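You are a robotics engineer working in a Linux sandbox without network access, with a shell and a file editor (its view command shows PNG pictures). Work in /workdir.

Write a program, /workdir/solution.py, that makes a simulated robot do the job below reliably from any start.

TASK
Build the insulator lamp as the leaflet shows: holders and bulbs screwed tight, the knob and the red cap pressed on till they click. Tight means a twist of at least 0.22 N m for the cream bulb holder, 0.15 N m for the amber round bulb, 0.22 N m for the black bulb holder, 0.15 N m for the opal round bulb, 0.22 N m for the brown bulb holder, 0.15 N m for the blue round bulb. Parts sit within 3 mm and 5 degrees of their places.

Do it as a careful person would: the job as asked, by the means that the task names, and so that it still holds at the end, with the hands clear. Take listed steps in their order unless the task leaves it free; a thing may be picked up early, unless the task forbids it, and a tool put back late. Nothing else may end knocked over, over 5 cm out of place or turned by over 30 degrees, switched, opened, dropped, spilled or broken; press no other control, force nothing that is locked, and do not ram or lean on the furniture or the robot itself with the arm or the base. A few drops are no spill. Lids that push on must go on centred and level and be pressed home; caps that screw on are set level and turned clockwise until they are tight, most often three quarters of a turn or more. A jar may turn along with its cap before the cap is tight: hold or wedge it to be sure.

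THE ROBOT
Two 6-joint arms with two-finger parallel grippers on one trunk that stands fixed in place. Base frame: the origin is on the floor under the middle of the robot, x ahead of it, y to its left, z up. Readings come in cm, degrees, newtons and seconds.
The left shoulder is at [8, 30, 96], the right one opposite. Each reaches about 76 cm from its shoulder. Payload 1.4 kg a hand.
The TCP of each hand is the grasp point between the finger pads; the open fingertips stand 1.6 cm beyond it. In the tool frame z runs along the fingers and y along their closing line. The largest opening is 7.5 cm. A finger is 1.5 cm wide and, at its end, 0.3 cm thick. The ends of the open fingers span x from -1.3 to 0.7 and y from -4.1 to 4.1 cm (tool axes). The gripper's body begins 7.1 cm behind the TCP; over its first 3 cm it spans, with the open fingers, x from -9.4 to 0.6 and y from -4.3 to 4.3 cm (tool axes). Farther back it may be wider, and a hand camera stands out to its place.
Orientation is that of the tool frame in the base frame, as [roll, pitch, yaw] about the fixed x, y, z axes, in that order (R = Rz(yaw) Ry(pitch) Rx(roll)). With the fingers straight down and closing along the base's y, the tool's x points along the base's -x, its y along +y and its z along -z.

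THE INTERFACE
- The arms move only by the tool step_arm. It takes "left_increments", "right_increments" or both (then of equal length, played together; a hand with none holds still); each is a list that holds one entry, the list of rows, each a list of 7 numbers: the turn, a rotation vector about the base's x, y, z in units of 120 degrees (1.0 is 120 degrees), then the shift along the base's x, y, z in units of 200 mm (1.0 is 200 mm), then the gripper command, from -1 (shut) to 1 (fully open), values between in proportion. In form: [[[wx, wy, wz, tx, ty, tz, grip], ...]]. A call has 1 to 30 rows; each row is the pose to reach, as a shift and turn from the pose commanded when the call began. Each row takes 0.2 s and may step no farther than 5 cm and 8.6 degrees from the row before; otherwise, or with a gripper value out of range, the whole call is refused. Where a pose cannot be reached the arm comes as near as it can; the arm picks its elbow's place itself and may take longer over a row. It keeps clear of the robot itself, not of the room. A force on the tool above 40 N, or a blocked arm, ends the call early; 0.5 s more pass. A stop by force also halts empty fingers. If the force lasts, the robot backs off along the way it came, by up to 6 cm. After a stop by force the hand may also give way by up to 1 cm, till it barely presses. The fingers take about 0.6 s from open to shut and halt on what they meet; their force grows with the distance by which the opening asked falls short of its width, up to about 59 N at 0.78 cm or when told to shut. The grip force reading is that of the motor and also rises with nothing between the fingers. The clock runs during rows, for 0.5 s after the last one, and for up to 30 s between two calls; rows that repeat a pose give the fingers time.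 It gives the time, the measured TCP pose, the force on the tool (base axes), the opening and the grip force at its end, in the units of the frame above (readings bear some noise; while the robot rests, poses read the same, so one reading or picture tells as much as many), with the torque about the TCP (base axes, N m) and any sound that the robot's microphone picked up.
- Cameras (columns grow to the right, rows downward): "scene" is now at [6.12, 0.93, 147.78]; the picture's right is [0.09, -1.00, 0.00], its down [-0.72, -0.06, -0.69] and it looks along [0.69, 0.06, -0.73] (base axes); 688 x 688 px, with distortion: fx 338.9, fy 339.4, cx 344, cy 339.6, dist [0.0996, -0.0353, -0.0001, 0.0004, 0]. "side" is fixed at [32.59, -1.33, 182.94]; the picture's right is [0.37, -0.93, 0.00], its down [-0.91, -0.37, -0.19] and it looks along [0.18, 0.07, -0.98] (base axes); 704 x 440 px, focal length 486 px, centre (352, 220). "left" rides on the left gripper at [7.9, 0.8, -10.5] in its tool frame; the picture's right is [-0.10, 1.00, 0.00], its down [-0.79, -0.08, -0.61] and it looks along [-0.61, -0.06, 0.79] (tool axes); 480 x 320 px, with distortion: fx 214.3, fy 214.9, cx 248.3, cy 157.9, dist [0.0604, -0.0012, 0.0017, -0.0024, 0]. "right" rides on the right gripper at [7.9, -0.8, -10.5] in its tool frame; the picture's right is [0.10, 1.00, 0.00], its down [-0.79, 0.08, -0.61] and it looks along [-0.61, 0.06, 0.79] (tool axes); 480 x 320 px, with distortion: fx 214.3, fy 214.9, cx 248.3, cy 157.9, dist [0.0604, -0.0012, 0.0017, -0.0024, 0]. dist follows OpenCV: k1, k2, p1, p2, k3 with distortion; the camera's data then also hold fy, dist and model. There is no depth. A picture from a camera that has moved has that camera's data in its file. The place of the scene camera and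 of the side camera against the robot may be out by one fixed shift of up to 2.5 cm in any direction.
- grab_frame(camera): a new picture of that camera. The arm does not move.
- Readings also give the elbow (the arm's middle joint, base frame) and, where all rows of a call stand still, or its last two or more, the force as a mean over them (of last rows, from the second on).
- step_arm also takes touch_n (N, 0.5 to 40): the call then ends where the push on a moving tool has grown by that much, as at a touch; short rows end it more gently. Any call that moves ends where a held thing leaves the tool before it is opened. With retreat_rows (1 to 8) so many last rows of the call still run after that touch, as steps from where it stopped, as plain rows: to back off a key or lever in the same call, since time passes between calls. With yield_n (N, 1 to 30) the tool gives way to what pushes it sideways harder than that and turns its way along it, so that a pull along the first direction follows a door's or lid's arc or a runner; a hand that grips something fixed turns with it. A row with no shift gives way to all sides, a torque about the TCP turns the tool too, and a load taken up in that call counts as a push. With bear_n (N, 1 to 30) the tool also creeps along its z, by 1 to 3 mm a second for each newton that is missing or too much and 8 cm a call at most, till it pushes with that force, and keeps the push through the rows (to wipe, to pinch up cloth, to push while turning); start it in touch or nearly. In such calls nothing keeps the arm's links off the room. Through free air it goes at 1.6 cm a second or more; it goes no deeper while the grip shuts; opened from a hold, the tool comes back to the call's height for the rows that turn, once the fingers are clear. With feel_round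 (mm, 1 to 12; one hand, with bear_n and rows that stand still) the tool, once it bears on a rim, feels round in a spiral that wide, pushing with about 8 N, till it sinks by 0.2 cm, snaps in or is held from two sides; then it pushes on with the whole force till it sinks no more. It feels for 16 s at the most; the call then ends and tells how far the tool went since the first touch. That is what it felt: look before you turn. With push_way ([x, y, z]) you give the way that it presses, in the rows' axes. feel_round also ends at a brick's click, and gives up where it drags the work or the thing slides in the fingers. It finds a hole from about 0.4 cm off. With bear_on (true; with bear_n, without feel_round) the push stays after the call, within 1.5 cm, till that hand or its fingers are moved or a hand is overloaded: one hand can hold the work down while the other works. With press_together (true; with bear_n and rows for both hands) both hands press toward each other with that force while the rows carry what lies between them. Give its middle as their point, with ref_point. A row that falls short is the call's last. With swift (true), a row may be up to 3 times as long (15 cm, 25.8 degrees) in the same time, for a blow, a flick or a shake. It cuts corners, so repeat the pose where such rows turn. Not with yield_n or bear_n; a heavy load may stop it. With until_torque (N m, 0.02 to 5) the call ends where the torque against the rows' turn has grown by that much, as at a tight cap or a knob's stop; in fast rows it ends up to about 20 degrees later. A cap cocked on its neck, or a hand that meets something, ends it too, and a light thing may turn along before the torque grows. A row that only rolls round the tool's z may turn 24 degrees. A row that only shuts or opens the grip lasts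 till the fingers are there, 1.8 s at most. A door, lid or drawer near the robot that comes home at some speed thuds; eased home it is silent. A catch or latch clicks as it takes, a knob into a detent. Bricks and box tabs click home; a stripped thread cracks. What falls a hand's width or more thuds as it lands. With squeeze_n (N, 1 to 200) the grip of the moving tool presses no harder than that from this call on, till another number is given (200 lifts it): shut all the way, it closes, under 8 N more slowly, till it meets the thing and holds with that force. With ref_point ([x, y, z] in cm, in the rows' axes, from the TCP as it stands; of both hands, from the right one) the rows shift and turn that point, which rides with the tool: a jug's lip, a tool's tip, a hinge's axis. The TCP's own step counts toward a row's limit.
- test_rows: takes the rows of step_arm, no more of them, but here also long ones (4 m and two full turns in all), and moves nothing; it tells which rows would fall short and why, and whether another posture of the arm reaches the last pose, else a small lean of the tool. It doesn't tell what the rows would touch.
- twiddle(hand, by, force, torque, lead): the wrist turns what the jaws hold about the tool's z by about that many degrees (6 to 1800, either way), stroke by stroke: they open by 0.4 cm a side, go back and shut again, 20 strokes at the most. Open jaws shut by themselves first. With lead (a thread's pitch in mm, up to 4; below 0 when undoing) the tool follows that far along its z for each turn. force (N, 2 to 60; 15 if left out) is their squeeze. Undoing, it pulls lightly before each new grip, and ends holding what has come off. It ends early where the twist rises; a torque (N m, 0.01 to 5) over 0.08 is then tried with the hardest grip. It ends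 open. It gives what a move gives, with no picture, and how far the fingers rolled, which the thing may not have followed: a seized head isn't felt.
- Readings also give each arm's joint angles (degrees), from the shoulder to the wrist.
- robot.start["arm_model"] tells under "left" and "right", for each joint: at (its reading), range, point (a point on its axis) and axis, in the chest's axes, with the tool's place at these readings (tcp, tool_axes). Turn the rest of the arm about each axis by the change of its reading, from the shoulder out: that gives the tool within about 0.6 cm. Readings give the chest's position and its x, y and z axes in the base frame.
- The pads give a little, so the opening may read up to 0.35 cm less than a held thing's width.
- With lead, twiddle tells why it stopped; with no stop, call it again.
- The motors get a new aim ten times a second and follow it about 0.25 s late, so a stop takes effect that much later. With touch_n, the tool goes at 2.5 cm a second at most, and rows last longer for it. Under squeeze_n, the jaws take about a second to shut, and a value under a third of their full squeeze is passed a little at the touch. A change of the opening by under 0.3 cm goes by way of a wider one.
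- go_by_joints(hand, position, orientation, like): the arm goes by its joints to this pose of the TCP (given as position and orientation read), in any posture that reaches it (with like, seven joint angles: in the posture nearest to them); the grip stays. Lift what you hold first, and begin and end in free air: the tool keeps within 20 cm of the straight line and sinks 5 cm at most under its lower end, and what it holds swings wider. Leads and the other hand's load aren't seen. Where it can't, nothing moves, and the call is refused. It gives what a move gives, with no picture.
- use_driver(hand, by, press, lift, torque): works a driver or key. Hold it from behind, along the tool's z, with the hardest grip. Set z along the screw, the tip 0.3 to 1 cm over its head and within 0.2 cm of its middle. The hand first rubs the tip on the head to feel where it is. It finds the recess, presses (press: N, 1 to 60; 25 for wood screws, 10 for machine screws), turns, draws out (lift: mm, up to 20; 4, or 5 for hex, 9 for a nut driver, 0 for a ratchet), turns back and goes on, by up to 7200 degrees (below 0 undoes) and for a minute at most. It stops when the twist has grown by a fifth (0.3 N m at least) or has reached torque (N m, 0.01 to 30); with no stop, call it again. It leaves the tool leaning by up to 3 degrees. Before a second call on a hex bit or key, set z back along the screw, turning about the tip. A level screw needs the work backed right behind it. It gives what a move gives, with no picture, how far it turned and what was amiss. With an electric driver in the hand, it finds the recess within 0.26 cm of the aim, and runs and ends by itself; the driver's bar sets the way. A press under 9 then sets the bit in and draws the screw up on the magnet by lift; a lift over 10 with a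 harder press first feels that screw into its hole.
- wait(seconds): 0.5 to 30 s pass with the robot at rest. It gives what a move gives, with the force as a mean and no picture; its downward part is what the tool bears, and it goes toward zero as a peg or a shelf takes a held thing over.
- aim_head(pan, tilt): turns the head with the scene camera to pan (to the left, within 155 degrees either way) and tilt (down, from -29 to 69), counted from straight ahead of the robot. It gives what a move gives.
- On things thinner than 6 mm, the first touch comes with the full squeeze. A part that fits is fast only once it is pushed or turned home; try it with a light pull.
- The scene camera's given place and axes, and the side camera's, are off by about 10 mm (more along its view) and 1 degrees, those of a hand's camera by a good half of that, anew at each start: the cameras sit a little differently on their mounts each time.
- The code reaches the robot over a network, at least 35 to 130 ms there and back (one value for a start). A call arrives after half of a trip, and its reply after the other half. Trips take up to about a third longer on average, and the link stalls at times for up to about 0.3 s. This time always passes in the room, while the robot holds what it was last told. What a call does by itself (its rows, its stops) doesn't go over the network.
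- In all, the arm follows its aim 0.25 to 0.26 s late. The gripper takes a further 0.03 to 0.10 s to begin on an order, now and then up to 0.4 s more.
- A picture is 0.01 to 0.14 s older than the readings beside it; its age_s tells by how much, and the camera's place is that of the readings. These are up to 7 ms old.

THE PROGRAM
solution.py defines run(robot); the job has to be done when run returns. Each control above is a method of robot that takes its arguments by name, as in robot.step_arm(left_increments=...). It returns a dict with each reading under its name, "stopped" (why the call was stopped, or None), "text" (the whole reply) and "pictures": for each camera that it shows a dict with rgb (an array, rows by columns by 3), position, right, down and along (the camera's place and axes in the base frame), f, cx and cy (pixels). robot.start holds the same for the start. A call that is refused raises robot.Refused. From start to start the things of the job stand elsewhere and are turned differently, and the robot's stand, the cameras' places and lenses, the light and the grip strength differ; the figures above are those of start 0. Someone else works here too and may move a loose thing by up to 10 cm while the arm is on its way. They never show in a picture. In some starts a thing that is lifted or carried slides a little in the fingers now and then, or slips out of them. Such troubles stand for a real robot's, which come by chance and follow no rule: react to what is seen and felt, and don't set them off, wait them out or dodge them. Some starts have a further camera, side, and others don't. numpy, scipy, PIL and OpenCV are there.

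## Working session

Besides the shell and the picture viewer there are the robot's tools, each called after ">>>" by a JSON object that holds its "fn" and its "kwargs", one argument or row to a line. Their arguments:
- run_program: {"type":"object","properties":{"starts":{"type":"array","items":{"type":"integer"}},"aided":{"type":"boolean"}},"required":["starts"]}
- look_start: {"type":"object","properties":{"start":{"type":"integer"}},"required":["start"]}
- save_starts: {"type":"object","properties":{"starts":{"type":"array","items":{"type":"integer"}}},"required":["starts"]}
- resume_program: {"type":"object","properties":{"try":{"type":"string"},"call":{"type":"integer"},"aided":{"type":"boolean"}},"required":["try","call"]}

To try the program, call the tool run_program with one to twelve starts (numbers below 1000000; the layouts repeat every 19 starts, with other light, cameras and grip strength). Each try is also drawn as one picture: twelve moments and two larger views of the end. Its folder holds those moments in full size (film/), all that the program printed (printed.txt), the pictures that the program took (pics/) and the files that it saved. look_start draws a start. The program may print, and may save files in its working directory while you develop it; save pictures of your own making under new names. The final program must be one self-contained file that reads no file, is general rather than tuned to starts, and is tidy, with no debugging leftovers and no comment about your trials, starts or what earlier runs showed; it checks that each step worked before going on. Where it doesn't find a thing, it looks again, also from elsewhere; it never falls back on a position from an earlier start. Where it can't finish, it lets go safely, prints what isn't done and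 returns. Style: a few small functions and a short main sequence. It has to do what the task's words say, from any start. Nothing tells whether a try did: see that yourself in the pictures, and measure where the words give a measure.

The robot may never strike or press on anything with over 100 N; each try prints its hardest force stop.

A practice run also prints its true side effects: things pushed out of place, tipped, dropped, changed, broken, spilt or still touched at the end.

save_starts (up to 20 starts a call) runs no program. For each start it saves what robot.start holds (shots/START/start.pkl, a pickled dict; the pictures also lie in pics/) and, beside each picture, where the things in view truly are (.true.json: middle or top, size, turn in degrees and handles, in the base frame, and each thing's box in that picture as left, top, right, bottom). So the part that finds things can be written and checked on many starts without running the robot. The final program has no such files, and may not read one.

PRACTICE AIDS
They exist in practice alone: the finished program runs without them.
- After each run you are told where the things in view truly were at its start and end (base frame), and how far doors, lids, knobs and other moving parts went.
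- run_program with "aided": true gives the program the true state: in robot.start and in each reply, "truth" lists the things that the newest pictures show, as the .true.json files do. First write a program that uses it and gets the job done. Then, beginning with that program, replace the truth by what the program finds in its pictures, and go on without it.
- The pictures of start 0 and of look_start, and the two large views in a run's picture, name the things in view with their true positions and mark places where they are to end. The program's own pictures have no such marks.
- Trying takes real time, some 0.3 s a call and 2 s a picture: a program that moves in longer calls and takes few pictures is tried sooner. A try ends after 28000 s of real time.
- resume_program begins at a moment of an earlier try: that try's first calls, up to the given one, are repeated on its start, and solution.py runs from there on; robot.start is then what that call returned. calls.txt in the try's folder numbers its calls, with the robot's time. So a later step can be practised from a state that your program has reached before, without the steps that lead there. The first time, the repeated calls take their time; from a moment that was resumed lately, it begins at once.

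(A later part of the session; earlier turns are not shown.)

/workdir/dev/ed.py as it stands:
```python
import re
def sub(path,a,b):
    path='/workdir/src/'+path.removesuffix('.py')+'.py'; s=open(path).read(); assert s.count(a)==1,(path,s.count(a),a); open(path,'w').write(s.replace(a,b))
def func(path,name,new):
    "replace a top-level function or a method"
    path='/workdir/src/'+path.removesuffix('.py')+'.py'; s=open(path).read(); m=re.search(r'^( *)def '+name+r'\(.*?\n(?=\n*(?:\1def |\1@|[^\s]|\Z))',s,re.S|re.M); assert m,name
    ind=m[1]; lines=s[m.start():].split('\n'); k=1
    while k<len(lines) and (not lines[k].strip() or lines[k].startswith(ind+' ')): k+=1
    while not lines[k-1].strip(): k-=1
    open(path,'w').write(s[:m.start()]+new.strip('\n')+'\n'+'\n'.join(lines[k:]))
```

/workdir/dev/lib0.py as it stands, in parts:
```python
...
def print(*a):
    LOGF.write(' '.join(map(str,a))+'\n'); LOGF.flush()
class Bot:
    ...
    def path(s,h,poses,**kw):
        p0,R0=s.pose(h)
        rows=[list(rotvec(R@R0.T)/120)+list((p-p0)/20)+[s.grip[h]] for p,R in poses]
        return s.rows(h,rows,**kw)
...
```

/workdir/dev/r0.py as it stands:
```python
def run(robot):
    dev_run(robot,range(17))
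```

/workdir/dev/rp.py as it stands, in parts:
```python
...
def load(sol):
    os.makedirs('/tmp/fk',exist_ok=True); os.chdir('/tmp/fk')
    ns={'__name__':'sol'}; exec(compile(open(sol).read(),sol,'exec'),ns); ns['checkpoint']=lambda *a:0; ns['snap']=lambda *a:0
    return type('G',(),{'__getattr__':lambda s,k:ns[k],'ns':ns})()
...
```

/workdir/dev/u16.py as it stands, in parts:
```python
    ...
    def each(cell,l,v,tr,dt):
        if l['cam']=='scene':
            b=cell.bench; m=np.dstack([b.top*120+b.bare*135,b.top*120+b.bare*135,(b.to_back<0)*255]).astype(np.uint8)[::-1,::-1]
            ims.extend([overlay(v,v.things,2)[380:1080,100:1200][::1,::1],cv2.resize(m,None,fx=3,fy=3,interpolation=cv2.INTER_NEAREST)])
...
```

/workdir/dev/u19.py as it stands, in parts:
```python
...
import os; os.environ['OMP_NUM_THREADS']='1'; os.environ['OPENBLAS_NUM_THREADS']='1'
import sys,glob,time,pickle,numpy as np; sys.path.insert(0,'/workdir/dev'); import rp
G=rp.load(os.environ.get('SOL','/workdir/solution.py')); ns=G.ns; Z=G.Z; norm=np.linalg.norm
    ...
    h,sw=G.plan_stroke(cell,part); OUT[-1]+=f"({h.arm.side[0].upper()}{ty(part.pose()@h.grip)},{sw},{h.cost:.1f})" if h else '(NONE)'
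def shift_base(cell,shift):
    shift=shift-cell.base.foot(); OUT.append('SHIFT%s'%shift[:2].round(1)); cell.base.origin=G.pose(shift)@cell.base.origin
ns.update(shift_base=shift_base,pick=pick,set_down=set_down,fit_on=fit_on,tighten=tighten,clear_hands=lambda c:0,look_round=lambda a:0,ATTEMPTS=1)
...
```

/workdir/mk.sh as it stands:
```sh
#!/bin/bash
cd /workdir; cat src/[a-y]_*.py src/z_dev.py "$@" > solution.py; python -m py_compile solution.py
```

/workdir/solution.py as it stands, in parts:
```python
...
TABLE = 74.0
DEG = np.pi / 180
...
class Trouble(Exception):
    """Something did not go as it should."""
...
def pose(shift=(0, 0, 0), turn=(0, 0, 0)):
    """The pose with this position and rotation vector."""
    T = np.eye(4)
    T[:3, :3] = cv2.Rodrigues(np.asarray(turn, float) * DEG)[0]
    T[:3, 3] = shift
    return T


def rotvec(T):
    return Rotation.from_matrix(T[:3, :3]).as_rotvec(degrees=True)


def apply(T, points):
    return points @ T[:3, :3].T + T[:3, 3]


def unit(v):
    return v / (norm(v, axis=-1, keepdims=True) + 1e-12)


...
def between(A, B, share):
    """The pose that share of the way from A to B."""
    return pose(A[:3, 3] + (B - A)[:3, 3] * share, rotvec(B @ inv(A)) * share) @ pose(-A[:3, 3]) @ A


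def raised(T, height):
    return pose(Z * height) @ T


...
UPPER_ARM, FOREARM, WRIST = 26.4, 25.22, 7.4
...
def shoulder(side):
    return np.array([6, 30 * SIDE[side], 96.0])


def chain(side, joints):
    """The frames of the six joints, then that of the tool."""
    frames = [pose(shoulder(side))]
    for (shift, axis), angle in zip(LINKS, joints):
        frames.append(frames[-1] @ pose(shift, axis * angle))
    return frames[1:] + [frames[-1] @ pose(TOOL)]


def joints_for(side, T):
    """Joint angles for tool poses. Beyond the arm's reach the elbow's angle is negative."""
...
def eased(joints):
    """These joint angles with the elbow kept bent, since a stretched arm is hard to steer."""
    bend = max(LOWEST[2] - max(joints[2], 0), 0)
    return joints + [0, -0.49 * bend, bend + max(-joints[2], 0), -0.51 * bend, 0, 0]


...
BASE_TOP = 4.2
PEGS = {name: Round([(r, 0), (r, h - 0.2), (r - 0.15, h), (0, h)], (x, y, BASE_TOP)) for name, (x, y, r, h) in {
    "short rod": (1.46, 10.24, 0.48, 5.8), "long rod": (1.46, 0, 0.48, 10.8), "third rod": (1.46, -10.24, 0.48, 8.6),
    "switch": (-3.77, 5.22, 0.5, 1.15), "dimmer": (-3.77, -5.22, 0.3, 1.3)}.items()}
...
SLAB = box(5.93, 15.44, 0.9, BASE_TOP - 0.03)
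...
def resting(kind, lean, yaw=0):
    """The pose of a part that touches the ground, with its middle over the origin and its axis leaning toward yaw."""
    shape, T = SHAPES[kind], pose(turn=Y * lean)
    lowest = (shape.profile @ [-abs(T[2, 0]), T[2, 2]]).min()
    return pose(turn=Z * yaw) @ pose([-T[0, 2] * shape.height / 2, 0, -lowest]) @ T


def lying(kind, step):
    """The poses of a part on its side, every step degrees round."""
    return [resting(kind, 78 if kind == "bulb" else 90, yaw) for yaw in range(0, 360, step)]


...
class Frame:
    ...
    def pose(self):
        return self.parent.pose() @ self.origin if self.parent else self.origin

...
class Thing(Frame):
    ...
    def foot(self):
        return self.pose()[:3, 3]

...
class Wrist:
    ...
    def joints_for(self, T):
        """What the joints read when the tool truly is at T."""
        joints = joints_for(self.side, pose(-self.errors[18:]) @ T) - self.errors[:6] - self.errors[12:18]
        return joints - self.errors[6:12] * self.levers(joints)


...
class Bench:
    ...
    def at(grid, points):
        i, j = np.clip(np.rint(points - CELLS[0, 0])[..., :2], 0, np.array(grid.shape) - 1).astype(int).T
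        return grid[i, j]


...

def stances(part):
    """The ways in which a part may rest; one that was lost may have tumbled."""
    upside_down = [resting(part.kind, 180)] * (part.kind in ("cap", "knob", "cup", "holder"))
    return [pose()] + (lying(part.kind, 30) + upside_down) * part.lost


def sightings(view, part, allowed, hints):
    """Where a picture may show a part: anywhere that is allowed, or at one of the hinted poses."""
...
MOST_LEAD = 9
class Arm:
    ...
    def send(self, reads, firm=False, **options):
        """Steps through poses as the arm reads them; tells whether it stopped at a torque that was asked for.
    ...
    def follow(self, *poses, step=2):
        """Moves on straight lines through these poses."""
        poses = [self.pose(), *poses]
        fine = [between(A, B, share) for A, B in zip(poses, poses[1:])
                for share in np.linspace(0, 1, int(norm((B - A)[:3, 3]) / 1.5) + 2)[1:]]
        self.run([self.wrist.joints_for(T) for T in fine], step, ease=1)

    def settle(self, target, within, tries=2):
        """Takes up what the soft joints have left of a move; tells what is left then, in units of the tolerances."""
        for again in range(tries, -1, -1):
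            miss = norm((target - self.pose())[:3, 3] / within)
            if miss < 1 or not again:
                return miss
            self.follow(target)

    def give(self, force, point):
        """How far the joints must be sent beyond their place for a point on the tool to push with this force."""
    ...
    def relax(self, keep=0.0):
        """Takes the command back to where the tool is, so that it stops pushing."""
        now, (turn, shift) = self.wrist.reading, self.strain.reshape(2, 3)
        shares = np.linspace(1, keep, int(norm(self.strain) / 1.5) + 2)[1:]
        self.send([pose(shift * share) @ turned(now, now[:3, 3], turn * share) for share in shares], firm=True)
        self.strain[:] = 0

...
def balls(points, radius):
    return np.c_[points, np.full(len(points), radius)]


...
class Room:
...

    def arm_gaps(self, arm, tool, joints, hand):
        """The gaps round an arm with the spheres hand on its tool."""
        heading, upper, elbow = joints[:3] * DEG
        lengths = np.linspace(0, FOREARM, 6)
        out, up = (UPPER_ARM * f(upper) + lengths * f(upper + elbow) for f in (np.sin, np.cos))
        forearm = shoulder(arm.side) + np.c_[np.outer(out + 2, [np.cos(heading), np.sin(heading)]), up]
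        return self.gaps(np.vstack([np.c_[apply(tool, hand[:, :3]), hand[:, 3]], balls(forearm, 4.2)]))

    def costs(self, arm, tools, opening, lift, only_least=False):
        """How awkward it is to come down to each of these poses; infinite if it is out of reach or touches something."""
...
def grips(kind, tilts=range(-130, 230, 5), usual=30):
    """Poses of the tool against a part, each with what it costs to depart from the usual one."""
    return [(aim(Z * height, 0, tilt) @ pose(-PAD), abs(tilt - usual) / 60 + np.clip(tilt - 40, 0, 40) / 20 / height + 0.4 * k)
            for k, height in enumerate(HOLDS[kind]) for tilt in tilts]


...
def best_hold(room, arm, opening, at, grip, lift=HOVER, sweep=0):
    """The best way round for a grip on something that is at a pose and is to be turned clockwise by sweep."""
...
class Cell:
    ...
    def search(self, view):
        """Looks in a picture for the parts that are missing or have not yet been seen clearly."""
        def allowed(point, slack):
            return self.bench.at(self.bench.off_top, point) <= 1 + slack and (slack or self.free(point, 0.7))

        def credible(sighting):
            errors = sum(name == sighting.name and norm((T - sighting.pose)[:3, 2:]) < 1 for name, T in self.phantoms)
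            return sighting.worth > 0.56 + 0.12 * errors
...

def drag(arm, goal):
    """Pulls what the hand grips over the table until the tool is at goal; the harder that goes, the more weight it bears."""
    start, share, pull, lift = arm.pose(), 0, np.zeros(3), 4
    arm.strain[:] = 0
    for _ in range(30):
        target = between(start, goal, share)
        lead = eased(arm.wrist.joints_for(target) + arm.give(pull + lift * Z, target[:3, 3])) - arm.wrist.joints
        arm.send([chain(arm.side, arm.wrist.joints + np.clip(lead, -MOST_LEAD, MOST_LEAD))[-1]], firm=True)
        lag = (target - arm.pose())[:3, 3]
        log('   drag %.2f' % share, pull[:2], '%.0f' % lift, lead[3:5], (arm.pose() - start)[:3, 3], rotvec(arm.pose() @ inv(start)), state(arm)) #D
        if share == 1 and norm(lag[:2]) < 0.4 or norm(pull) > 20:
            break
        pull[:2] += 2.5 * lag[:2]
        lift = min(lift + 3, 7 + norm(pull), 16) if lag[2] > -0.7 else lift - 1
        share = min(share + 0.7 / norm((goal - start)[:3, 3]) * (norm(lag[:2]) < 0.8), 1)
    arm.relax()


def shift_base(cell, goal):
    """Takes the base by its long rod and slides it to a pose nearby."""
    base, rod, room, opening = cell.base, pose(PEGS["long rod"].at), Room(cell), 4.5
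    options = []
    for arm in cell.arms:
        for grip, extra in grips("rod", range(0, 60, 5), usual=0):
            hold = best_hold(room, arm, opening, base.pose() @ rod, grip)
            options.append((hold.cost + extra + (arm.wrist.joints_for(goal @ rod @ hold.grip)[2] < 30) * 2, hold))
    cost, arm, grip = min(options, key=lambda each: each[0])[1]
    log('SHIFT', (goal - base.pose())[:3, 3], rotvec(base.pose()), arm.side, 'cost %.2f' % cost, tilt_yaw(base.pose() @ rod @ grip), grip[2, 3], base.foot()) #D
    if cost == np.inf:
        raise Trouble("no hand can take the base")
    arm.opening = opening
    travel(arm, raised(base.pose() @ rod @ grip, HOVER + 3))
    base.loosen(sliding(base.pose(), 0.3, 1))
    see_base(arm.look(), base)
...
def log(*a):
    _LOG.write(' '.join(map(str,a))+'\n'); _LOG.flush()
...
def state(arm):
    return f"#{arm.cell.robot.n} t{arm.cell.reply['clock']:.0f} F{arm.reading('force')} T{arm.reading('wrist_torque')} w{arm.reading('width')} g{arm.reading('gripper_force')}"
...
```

```bash
cd /workdir; cp -r src src_022; cat > /tmp/e.py <<'EOF'
import sys; sys.path.insert(0,'/workdir/dev')
from ed import *
func('e_plan','arm_gaps','''
    def arm_gaps(self, arm, tool, joints, hand):
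        """The gaps round an arm with the spheres hand on its tool; the wrist's motor stands out beside the hand."""
        heading, (upper, fore, pitch) = joints[0] * DEG, np.cumsum(joints[1:4]) * DEG
        wrist = UPPER_ARM * np.exp(1j * upper) + np.linspace(0, FOREARM, 6) * np.exp(1j * fore)
        links = np.r_[wrist, wrist[-1] + np.array([WRIST - 7.2j, 3 - 5j]) * np.exp(1j * pitch)]
        links = shoulder(arm.side) + np.c_[np.outer(links.imag + 2, [np.cos(heading), np.sin(heading)]), links.real]
        return self.gaps(np.vstack([np.c_[apply(tool, hand[:, :3]), hand[:, 3]], balls(links, 4.4)]))
''')
sub('d_arm','''                return miss
            self.follow(target)''','''                return miss
            if "leant on" in self.cell.reply["text"]:
                raise Trouble("the arm touches something")
            self.follow(target)''')
func('h_hand','drag','''
def drag(arm, goal):
    """Slides what the hand grips over the table until the tool is at goal, bearing as much of its weight as the wrist can."""
    start, share, pull, most = arm.pose(), 0, np.zeros(3), 4
    arm.strain[:] = 0
    for _ in range(30):
        target = between(start, goal, share)
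        gives = [arm.give(pull + lift * Z, target[:3, 3]) for lift in range(int(most), -11, -1)]
        give = min(gives, key=lambda each: max(abs(each[3]), MOST_LEAD - 1.5))
        lead = eased(arm.wrist.joints_for(target) + give) - arm.wrist.joints
        arm.send([chain(arm.side, arm.wrist.joints + np.clip(lead, -MOST_LEAD, MOST_LEAD))[-1]], firm=True)
        lag = (target - arm.pose())[:3, 3]
        log('   drag %.2f' % share, pull[:2], '%.0f %d' % (most, int(most) - [g is give for g in gives].index(True)), lead[3:5], (arm.pose() - start)[:3, 3], rotvec(arm.pose() @ inv(start)), state(arm)) #D
        if share == 1 and norm(lag[:2]) < 0.4 or norm(pull) > 22:
            break
        pull[:2] += 2.5 * lag[:2]
        most = min(most + 3, 7 + norm(pull), 16) if lag[2] > -0.7 else max(most - 1, 0)
        share = min(share + 0.7 / norm((goal - start)[:3, 3]) * (norm(lag[:2]) < 0.8), 1)
    arm.relax()
''')
sub('h_hand','''        for grip, extra in grips("rod", range(0, 60, 5), usual=0):
            hold = best_hold(room, arm, opening, base.pose() @ rod, grip)
            options.append((hold.cost + extra + (arm''','''        outward = unit(goal[:2, 3] - base.foot()[:2]) @ unit((base.foot() - shoulder(arm.side))[:2])
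        for grip, extra in grips("rod", range(50 * int(outward > 0.4), 65, 5), usual=0):
            hold = best_hold(room, arm, opening, base.pose() @ rod, grip)
            options.append((hold.cost + extra + outward + (arm''')
sub('h_hand','''    """Takes the base by its long rod and slides it to a pose nearby."""''','''    """Takes the base by its long rod and slides it to a pose nearby; the soft wrist pushes outward only with the hand well tilted."""''')
func('c_find','stances','''
def stances(part):
    """The ways in which a part may rest; one that was lost may have tumbled, and may lie on the base."""
    upside_down = [resting(part.kind, 180)] * (part.kind in ("cap", "knob", "cup", "holder"))
    tumbled = [raised(T, level) for T in [pose()] + lying(part.kind, 30) + upside_down for level in (0, BASE_TOP)]
    return tumbled if part.lost else [pose()]
''')
sub('g_cell','''        def allowed(point, slack):
''','''        def allowed(point, slack):
            if point[2] > TABLE + BASE_TOP:
                spot = apply(inv(self.base.pose()), point)[:2]
                return (abs(spot) < SLAB.half[:2] + slack).all() and (slack or min(norm(spot - peg.at[:2]) for peg in PEGS.values()) > 1.5)
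''')
EOF
python /tmp/e.py; ./mk.sh dev/r0.py; python - <<'EOF'
import sys; sys.path.insert(0,'/workdir/dev')
from rp import *
G=load('/workdir/solution.py'); np.set_printoptions(precision=2,suppress=True)
j=np.array([-6.5,41,109,62,5,10.]); fr=G.chain('left',j)
class R(G.Room):
    def __init__(s): pass
    def gaps(s,x): return x
class A: side='left'
print(R().arm_gaps(A,fr[-1],j,np.zeros((1,4)))[-4:]); print(fr[3][:3,3],fr[4][:3,3],G.apply(fr[3],np.array([-7.2,0,7.4])),G.apply(fr[3],np.array([-5,0,3])))
print(G.PEGS['switch'].at, G.SLAB.half)
EOF
sed -i 's/def shift_base(cell,shift):/def shift_base(cell,goal):/; s/shift=shift-cell.base.foot(); OUT/shift=goal[:3,3]-cell.base.foot(); OUT/' dev/u19.py; ls -d runs/0{16,18,22}_start* | sed 's/.*start//' | awk '{print $1, $1%19}' | sort -k2n | tr '\n' ';'
```

```text
[[35.22 26.67 98.45  4.4 ]
 [37.72 26.39 94.08  4.4 ]
 [39.9  26.14 83.99  4.4 ]
 [40.36 26.09 88.89  4.4 ]]
[37.72 26.39 94.08] [33.83 26.83 87.81] [39.9  26.14 83.99] [40.36 26.09 88.89]
[-3.77  5.22  4.2 ] [ 5.93 15.44  1.64]
133 0;152 0;57 0;134 1;39 1;154 2;40 2;155 3;41 3;42 4;138 5;43 5;139 6;44 6;159 7;45 7;141 8;160 8;46 8;142 9;161 9;143 10;162 10;144 11;49 11;145 12;164 12;50 12;146 13;165 13;51 13;166 14;148 15;168 16;169 17;151 18;
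```

```bash
cd /workdir; cp solution.py /tmp/sol.py; (SOL=/tmp/sol.py python dev/u19.py 162 161 134 155 42 138 139 159 152 154 > /tmp/o0 2>&1 & SOL=/tmp/sol.py python dev/u19.py 160 144 164 165 166 148 168 169 151 > /tmp/o1 2>&1; wait); cat /tmp/o0 /tmp/o1 | sed -E 's/\| [a-z]{3} [LR]-?[0-9]+:[012]\.[0-9]=[012]\.[0-9] //g' | cut -c1-700
```

```text
Still running in the background as job /tmp/bash_jobs.1000/4c3c089fd378 (pid 10966).
```

```bash
cat /tmp/bash_jobs.1000/4c3c089fd378/stdout
```

```text
162 10 [41. 18.] col L0:0.8>[38. 38.] | cap L0:1.2=3.1 | col L0:1.0>[30. 12.] | kno R50:4.6[22.  1.]=1.6 | SHIFT[ 1.  -3.9] | cup L-35:4.4[21. 27.]>[30. 30.] | SHIFT[-1.   3.9] | hol L40:0.7=0.1(L30,150,2.3) | hol L30:0.0=0.1(L30,150,2.4) | hol L30:0.3=0.1(L20,150,2.5) | bul R50:0.1>[43. -8.] | bul L30:0.1=0.1(L30,150,2.4) | bul L45:0.4=0.1(L30,140,2.7) | bul R40:0.1=0.3(L20,130,3.1) 189s
161 9 [43. -0.] hol R-10:0.1>[32.  0.] | cap R-25:5.9[ 23. -26.]=5.2 | hol L30:0.0=0.1(L30,150,2.4) | hol L35:0.1=0.1(L40,120,2.9) | hol R30:0.0=0.1(R30,140,2.6) | bul R40:0.1=0.4(L30,140,2.6) | bul R35:0.0=0.3(L50,120,3.2) | bul R30:0.5=0.2(R40,120,3.0) 120s
134 1 [48. -2.] cap R25:1.1=3.7 | hol R-30:0.1=1.2(R30,150,2.5) | hol R30:0.0=0.2(L50,120,2.9) | hol R35:0.6=0.5(L30,140,2.5) | bul R30:0.2=0.2(R40,140,2.7) | bul R35:0.0=0.3(L60,120,3.1) | bul R55:0.5=0.5(L40,120,2.8) 58s
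155 3 [48. 10.] cap L0:1.1=3.1 | col L35:5.3[59. 11.]=1.7 | hol L30:0.1=0.1(L30,150,2.4) | hol L45:0.4=0.1(L40,130,2.8) | hol R35:0.5=0.2(R50,120,3.1) | bul L40:0.3=0.1(L40,140,2.7) | bul R55:0.1=0.3(L50,120,3.0) | bul R40:0.1=0.3(R60,120,3.2) 60s
42 4 [48. 12.] cap L15:1.6=3.5 | hol L20:0.5=0.2(L30,140,2.4) | hol R45:0.5=0.4(L40,120,2.7) | hol R40:0.3=0.1(R50,120,3.1) | bul R30:0.1>[ 47. -26.] | bul L65:0.6=0.1(L40,130,2.6) | bul L30:0.1=0.4(L50,120,2.9) | bul R40:0.1=0.2(R60,120,3.2) 95s
138 5 [57.  1.] bul R45:0.2>[ 58. -23.] | cap R35:1.7=4.1 | hol R65:3.1=0.3(L50,110,3.1) | hol R45:0.0=0.5(L70,100,3.7) | hol R65:3.0=0.1(R60,120,3.3) | bul R60:0.5=0.8(L60,100,3.3) | bul R55:0.1=0.3(L70,90,3.8) | bul R40:0.0=0.5(R60,110,3.4) 72s
139 6 [68. 11.] cap L40:1.2=4.0 | hol R35:0.0>[42. 10.] | hol L55:0.4=0.4(L80,80,4.5) | hol L55:0.2=0.6(L80,100,3.9) | hol L55:0.3=0.7(L70,70,5.1) | bul L60:0.0=0.4(L80,80,4.4) | bul L60:0.5=0.7(L80,100,3.9) | bul L60:0.0=0.8(R80,80,4.6) 56s
159 7 [51. -6.] sle L50:6.4[62.  1.]>[32. -8.] | cap R30:1.4=3.7 | hol R40:0.4=0.4(L50,120,3.2) | hol R35:0.0=0.3(R60,120,3.3) | hol R30:0.1=0.2(R40,120,2.9) | bul R45:0.0=0.5(L60,110,3.3) | bul R45:0.2=0.2(R60,110,3.4) | bul R45:0.2=0.1(R50,110,3.2) 93s
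152 0 [63. 10.] cap L30:1.3=3.8 | cup L50:3.6=1.8 | hol L50:0.3=0.1(L60,110,3.6) | hol L50:0.0=0.3(L70,100,3.8) | hol R55:0.1=0.6(R70,90,4.6) | bul R45:0.0>[ 63. -12.] | bul L65:0.5=0.1(L70,100,3.7) | bul L55:0.0=0.4(L80,100,3.9) | bul R60:11.7[ 75. -10.]=0.7(R80,90,4.2) 95s
154 2 [56. 11.] cap L30:1.4=3.7 | hol L50:0.7=0.1(L50,120,3.2) | hol L40:0.0=0.3(L60,110,3.4) | hol R45:0.0=0.3(R70,110,3.6) | bul L45:0.2=0.2(L50,110,3.5) | bul L45:0.1=0.4(L70,110,3.6) | bul R50:0.3=0.3(R80,120,3.6) 72s
160 8 [58. 15.] ins L40:8.9[69. 17.]>[36.  0.] | cap L15:1.2=3.8 | hol L40:0.5=0.1(L50,130,3.1) | hol L40:0.0=0.3(L60,110,3.4) | hol L45:0.0=0.3(R80,110,3.9) | bul R50:0.6>[ 58. -15.] | bul L60:0.3=0.1(L50,110,3.4) | bul R45:0.1>[ 58. -15.] | bul L60:0.3=0.2(L60,110,3.5) | bul L55:0.1=0.3(R80,100,3.9) 69s
144 11 [53. 10.] cap R45:1.4=4.2 | sle L30:3.8=3.1 | hol L50:0.8=0.1(L40,130,2.6) | hol L45:0.5=0.1(L50,110,3.1) | hol R45:2.0=0.2(R60,110,3.5) | bul R45:0.3>[ 53. -12.] | bul L45:0.4=0.1(L40,120,2.8) | bul R60:0.5=0.5(L60,100,3.3) | bul R45:0.0=0.5(R70,110,3.5) 58s
164 12 [54.  5.] cap L30:1.2=3.7 | SHIFT[-1.8  6.8] | col R45:4.1[64.  2.]>[36. 12.] | SHIFT[ 1.8 -6.8] | hol L35:0.1=0.2(L50,120,3.2) | hol R45:0.4=0.4(L60,100,3.7) | hol R35:0.0=0.2(R60,120,3.2) | bul L55:0.4=0.1(L50,110,3.4) | bul R55:0.6=0.3(L70,100,3.8) | bul R45:0.3=0.2(R60,120,3.4) 86s
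165 13 [58.  5.] cap L30:1.3=3.8 | cup L50:5.4[58. 25.]=2.0 | SHIFT[-4.9  4.9] | hol R65:6.1[73. -1.]>[42. 10.] | SHIFT[ 4.9 -4.9] | hol L40:0.1=0.2(L50,110,3.5) | hol L50:0.1=0.3(L70,100,3.9) | hol R40:0.2=0.6(R70,110,3.6) | bul R30:0.0>[ 58. -18.] | bul L65:0.7=0.1(L70,110,3.6) | bul R65:3.2=0.3(L80,100,4.0) | bul R50:0.0=0.3(R70,110,3.6) 72s
166 14 [55. -6.] cap R30:1.1=3.8 | hol R45:0.8=0.5(L50,120,3.2) | hol R45:0.5=0.2(R60,110,3.5) | hol R30:0.0=0.3(R50,110,3.3) | bul R50:0.5=0.7(L60,110,3.3) | bul R45:0.3=0.4(R60,100,3.7) | bul R40:0.0=0.3(R60,110,3.5) 45s
148 15 [57.  0.] cap L30:1.3=3.7 | hol L35:0.3=0.2(L50,120,2.9) | hol R45:0.4=0.4(R70,110,3.8) | hol R40:0.1=0.3(R60,100,3.6) | bul R60:0.4=0.5(L60,120,3.0) | bul R50:0.3=0.6(R70,100,3.7) | bul R45:0.1=0.3(R70,100,3.7) 50s
Trouble: the green insulator is nowhere to be seen
168 16 [53. -1.] cap R30:1.5=3.8 | FAILED green insulator | hol R45:0.1=0.4(L50,120,3.1) | hol R40:0.4=0.3(R60,110,3.5) | hol R35:0.6=0.2(R40,110,3.2) | bul R50:0.4=0.7(L60,120,3.3) | bul L50:0.0=0.4(R60,100,3.7) | bul R40:0.0=0.2(R60,110,3.4) 43s
169 17 [51. 13.] cap L0:1.1=3.3 | hol L45:0.5=0.1(L40,140,2.6) | hol R50:0.1=0.7(L50,120,3.0) | hol L45:0.6=0.2(R60,110,3.5) | bul L40:0.3=0.1(L40,130,2.8) | bul R60:0.1=0.4(L50,110,3.3) | bul R45:0.0=0.4(R70,110,3.5) 67s
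151 18 [51.  9.] cap R35:1.2=4.3 | hol R30:0.0=0.3(R50,120,3.1) | hol L40:0.4=0.1(L50,130,2.8) | hol L30:0.1=0.1(L30,130,2.5) | bul R40:0.2=0.2(R60,120,3.2) | bul R55:0.0=0.3(L60,120,3.0) | bul L55:0.2=0.1(L30,110,3.1) 107s
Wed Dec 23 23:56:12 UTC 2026
```

```bash
cd /workdir && ls -la src dev | head -100 && wc -l src/*.py && cat mk.sh
```

```text
dev:
total 191584
drwxr-xr-x  2 agent agent     4096 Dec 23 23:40 .
drwxr-xr-x 16 agent agent     4096 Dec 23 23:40 ..
-rw-r--r--  1 agent agent 25348410 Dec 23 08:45 C12left.pkl
-rw-r--r--  1 agent agent 25348696 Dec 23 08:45 C12right.pkl
-rw-r--r--  1 agent agent 25348372 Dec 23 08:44 C17left.pkl
-rw-r--r--  1 agent agent 25348551 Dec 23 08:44 C17right.pkl
-rw-r--r--  1 agent agent 25348440 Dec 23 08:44 C2left.pkl
-rw-r--r--  1 agent agent 25348528 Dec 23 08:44 C2right.pkl
-rw-r--r--  1 agent agent 21901260 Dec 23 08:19 D.pkl
-rw-r--r--  1 agent agent 21883107 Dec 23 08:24 D2.pkl
-rw-r--r--  1 agent agent     1205 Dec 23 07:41 cam.py
-rw-r--r--  1 agent agent     1559 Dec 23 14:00 cl.py
-rw-r--r--  1 agent agent      801 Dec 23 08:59 core.py
-rw-r--r--  1 agent agent     1795 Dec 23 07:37 e1.py
-rw-r--r--  1 agent agent     1884 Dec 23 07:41 e2.py
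-rw-r--r--  1 agent agent     1738 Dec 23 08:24 e3.py
-rw-r--r--  1 agent agent      695 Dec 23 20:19 ed.py
-rw-r--r--  1 agent agent     2960 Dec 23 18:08 fake.py
-rw-r--r--  1 agent agent     7200 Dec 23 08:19 fit0.py
-rw-r--r--  1 agent agent     1749 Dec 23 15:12 ins.py
-rw-r--r--  1 agent agent     1303 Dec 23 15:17 ins2.py
-rw-r--r--  1 agent agent     1379 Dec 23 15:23 ins3.py
-rw-r--r--  1 agent agent      969 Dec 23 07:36 kin.py
-rw-r--r--  1 agent agent      674 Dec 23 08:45 l.txt
-rw-r--r--  1 agent agent     1019 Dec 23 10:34 ld.py
-rw-r--r--  1 agent agent     4273 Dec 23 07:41 lib0.py
-rw-r--r--  1 agent agent      262 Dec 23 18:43 r.py
-rw-r--r--  1 agent agent      676 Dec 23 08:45 r.txt
-rw-r--r--  1 agent agent       45 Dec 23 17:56 r0.py
-rw-r--r--  1 agent agent     1835 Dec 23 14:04 rp.py
-rw-r--r--  1 agent agent      625 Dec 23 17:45 sh.py
-rw-r--r--  1 agent agent      928 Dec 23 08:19 t1.py
-rw-r--r--  1 agent agent     2500 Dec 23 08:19 t2.py
-rw-r--r--  1 agent agent     3021 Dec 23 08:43 t3.py
-rw-r--r--  1 agent agent      434 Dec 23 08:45 t4.py
-rw-r--r--  1 agent agent     1236 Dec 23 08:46 t5.py
-rw-r--r--  1 agent agent     2320 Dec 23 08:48 t6.py
-rw-r--r--  1 agent agent     1058 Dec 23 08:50 t7.py
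-rw-r--r--  1 agent agent      909 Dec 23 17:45 tr.py
-rw-r--r--  1 agent agent     1886 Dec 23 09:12 u1.py
-rw-r--r--  1 agent agent     2127 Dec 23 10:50 u10.py
-rw-r--r--  1 agent agent     1039 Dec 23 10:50 u11.py
-rw-r--r--  1 agent agent      601 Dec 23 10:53 u12.py
-rw-r--r--  1 agent agent     1918 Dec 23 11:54 u13.py
-rw-r--r--  1 agent agent      480 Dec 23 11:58 u14.py
-rw-r--r--  1 agent agent     1692 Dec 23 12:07 u15.py
-rw-r--r--  1 agent agent      741 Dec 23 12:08 u16.py
-rw-r--r--  1 agent agent     1373 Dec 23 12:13 u17.py
-rw-r--r--  1 agent agent     1445 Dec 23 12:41 u18.py
-rw-r--r--  1 agent agent     3095 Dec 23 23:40 u19.py
-rw-r--r--  1 agent agent      438 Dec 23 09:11 u2.py
-rw-r--r--  1 agent agent     2031 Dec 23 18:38 u20.py
-rw-r--r--  1 agent agent     1173 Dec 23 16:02 u21.py
-rw-r--r--  1 agent agent     1388 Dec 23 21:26 u22.py
-rw-r--r--  1 agent agent     1412 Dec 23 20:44 u23.py
-rw-r--r--  1 agent agent      976 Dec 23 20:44 u24.py
-rw-r--r--  1 agent agent     1280 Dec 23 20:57 u25.py
-rw-r--r--  1 agent agent      560 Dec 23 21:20 u26.py
-rw-r--r--  1 agent agent     3171 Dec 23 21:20 u27.py
-rw-r--r--  1 agent agent     1236 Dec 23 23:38 u28.py
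-rw-r--r--  1 agent agent     1035 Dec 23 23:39 u29.py
-rw-r--r--  1 agent agent      286 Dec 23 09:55 u3.py
-rw-r--r--  1 agent agent      578 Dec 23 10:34 u4.py
-rw-r--r--  1 agent agent      666 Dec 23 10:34 u5.py
-rw-r--r--  1 agent agent     1744 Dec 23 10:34 u6.py
-rw-r--r--  1 agent agent     3130 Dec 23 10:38 u7.py
-rw-r--r--  1 agent agent      185 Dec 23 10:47 u8.py
-rw-r--r--  1 agent agent     1916 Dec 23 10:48 u9.py
-rw-r--r--  1 agent agent      775 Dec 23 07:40 vw.py
-rw-r--r--  1 agent agent     4532 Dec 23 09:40 x1.py
-rw-r--r--  1 agent agent     1268 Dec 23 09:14 x2.py
-rw-r--r--  1 agent agent      453 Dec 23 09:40 x3.py
-rw-r--r--  1 agent agent     1010 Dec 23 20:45 x30.py
-rw-r--r--  1 agent agent     1197 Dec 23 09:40 x4.py
-rw-r--r--  1 agent agent     3475 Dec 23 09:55 x5.py
-rw-r--r--  1 agent agent     1819 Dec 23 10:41 x6.py
-rw-r--r--  1 agent agent     1065 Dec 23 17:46 x7.py

src:
total 120
drwxr-xr-x  2 agent agent  4096 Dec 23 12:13 .
drwxr-xr-x 16 agent agent  4096 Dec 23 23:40 ..
-rw-r--r--  1 agent agent 11019 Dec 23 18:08 a_geom.py
-rw-r--r--  1 agent agent 19523 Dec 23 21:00 b_world.py
-rw-r--r--  1 agent agent 11121 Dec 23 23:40 c_find.py
-rw-r--r--  1 agent agent  6855 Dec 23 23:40 d_arm.py
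-rw-r--r--  1 agent agent 14058 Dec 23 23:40 e_plan.py
-rw-r--r--  1 agent agent  5586 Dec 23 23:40 g_cell.py
-rw-r--r--  1 agent agent 19734 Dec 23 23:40 h_hand.py
-rw-r--r--  1 agent agent  4804 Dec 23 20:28 m_main.py
-rw-r--r--  1 agent agent  4986 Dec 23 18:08 z_dev.py
  249 src/a_geom.py
  401 src/b_world.py
  204 src/c_find.py
  131 src/d_arm.py
  271 src/e_plan.py
  117 src/g_cell.py
  412 src/h_hand.py
  121 src/m_main.py
   73 src/z_dev.py
 1979 total
#!/bin/bash
cd /workdir; cat src/[a-y]_*.py src/z_dev.py "$@" > solution.py; python -m py_compile solution.py
```

```bash
cd /workdir && cat src/m_main.py && cat dev/x30.py
```

```text
# ---------------------------------------------------------------- the job

ATTEMPTS = 8


def loose_parts(cell, name):
    """The parts of this name that are not yet home; they are looked for, from ever more sides, if none is known."""
    for look in [cell.glance] + [lambda arm=arm: look_round(arm) for arm in cell.arms] + [None]:
        parts = [part for part in cell.parts if part.name == name and not part.step]
        if any(part.seen for part in parts) and cell.base.seen:
            return [part for part in parts if part.seen]
        if not look:
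            raise Trouble(f"the {name if cell.base.seen else 'base'} is nowhere to be seen")
        for part in parts:
            part.lost = True
        look()


def move_aside(cell, part, most):
    """Stands a part in a handier place, if picking it up costs less than most."""
    _, hold, rest = plan_fetch(cell, LAST_STEP[part.name], part, by_way_of_table=True)
    log('  aside?', part.name, hold.cost, most) #D
    if rest is None or hold.cost >= most:
        return False
    pick(hold, part)
    set_down(hold.arm, rest)
    return True


def fetch_from_behind(cell, part, shift):
    """Slides the base out of the way of a part, stands that part in a handier place and slides the base back."""
    cell.shifts, cell.site = cell.shifts + 1, cell.base.pose()
    if persist(cell, shift_base, pose(shift) @ cell.site):
        persist(cell, move_aside, part, 12)
    persist(cell, shift_base, cell.site)


def clear_the_way(cell, step):
    """Where a part will be hard to get at, moves that part now, or else a neighbour, or else the base."""
    loose = [part for part in cell.parts if part.seen and not part.parent]
    for part in loose:
        at_risk = part.name == step.name or SLAB.distance(apply(inv(cell.base.pose()), part.foot())) < 17
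        later = cost_later(cell, part) if at_risk else 0
        if later > 6: log('  endangered', part.name, part.foot(), later) #D
        if later < 6 or move_aside(cell, part, min(later - 2, 10)):
            continue
        neighbours = [other for other in loose if 0 < norm(other.foot() - part.foot()) < 20]
        if any(cost_later(cell, part, other) < later - 3 and move_aside(cell, other, 6) for other in neighbours):
            continue
        if later > 9 and cell.shifts < 3:
            shift, then = plan_shift(cell, part)
            log('  shift?', shift, then) #D
            if then < min(later - 3, 6 + STEPS.index(step)):
                fetch_from_behind(cell, part, shift)


def mount(cell, step):
    """Gets the part of a step onto its peg, by way of the table where one grip cannot do it."""
    for _ in range(6):
        plans = [(*plan_fetch(cell, step, part), part) for part in loose_parts(cell, step.name)]
        cost, hold, rest, part = min(plans, key=lambda plan: plan[0])
        if cost == np.inf:
            cell.drop(part)
            raise Trouble(f"no hand can fetch the {step.name}")
        pick(hold, part)
        if rest is not None or not fit_on(hold.arm, step):
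            set_down(hold.arm, rest)
        if part.step:
            return part
    raise Trouble(f"the {step.name} does not go on")


def clear_hands(cell):
    """Puts down or lets go of what the hand at work has, and parks it."""
    arm = cell.busy
    if arm:
        arm.relax()
        if not arm.held:
            arm.jaws(max(arm.opening, arm.reading("width") + 1))
        arm.follow(raised(arm.pose(), np.clip(TABLE + 20 - arm.pose()[2, 3], 0, 12)))
        if arm.held:
            set_down(arm)
        park(arm)


def do_step(cell, step):
    """Does one step of the leaflet, or what is left of it."""
    if not all(part.seen for part in cell.parts):
        cell.glance()
    part = next((part for part in cell.parts if part.step == step), None)
    if not part:
        clear_the_way(cell, step)
        part = mount(cell, step)
    if part.kind in SCREWED:
        tighten(cell, part)


def persist(cell, action, *arguments):
    """Tries an action until it works, taking stock after each trouble; tells whether it did work."""
    for attempt in range(ATTEMPTS):
        try:
            if attempt:
                clear_hands(cell)
                cell.glance()
            action(cell, *arguments)
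            return True
        except Exception as trouble:
            print(f"Trouble: {trouble}")
            log('TROUBLE', trouble, '' if isinstance(trouble, Trouble) else traceback.format_exc()) #D
    return False


def run(robot):
    cell, to_do = Cell(robot), list(STEPS)
    if persist(cell, survey):
        while to_do and persist(cell, do_step, to_do[0]):
            to_do.pop(0)
    persist(cell, clear_hands)
    print("Not done: " + ", ".join(f"{step.name} ({step.peg})" for step in to_do) if to_do else "The lamp is built.")
WANT={8:(-2.83,2.83),10:(1.04,-3.86),12:(-1.81,6.76),13:(-4.95,4.95)}
def run(robot):
    pickle.dump({k:v for k,v in robot.start.items()},open('start.pkl','wb')); robot=Spy(robot)
    cell=Cell(robot); persist(cell,survey); checkpoint(cell,0)
    try:
        b=cell.base.foot(); key=min({8:(58,15),10:(40.9,18),12:(53.4,4.8),13:(58,5)}.items(),key=lambda kv:norm(b[:2]-kv[1]))[0]
        loose = Room(cell, cell.base); origin=cell.base.pose()
        rim = balls(apply(origin, SLAB.pieces[0] * [1, 1, 0]), 0); wanted = np.minimum(loose.gaps(rim) - 0.2, 1.5)
        ok=[shift for shift in np.vstack([length * Round.SPOKES[10:39:2] for length in (4, 7)]) if all((loose.gaps(rim + [*shift * share, 0]) > wanted).all() for share in (0.3, 0.6, 1))]
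        s1=min(ok,key=lambda s:norm(s[:2]-WANT[key])); s2=max(ok,key=lambda s:norm(s-s1)+norm(s))
        for s in (s1,s2)[:2]:
            persist(cell,shift_base,pose(s)@origin); persist(cell,shift_base,origin)
    except Exception: log(traceback.format_exc())
```

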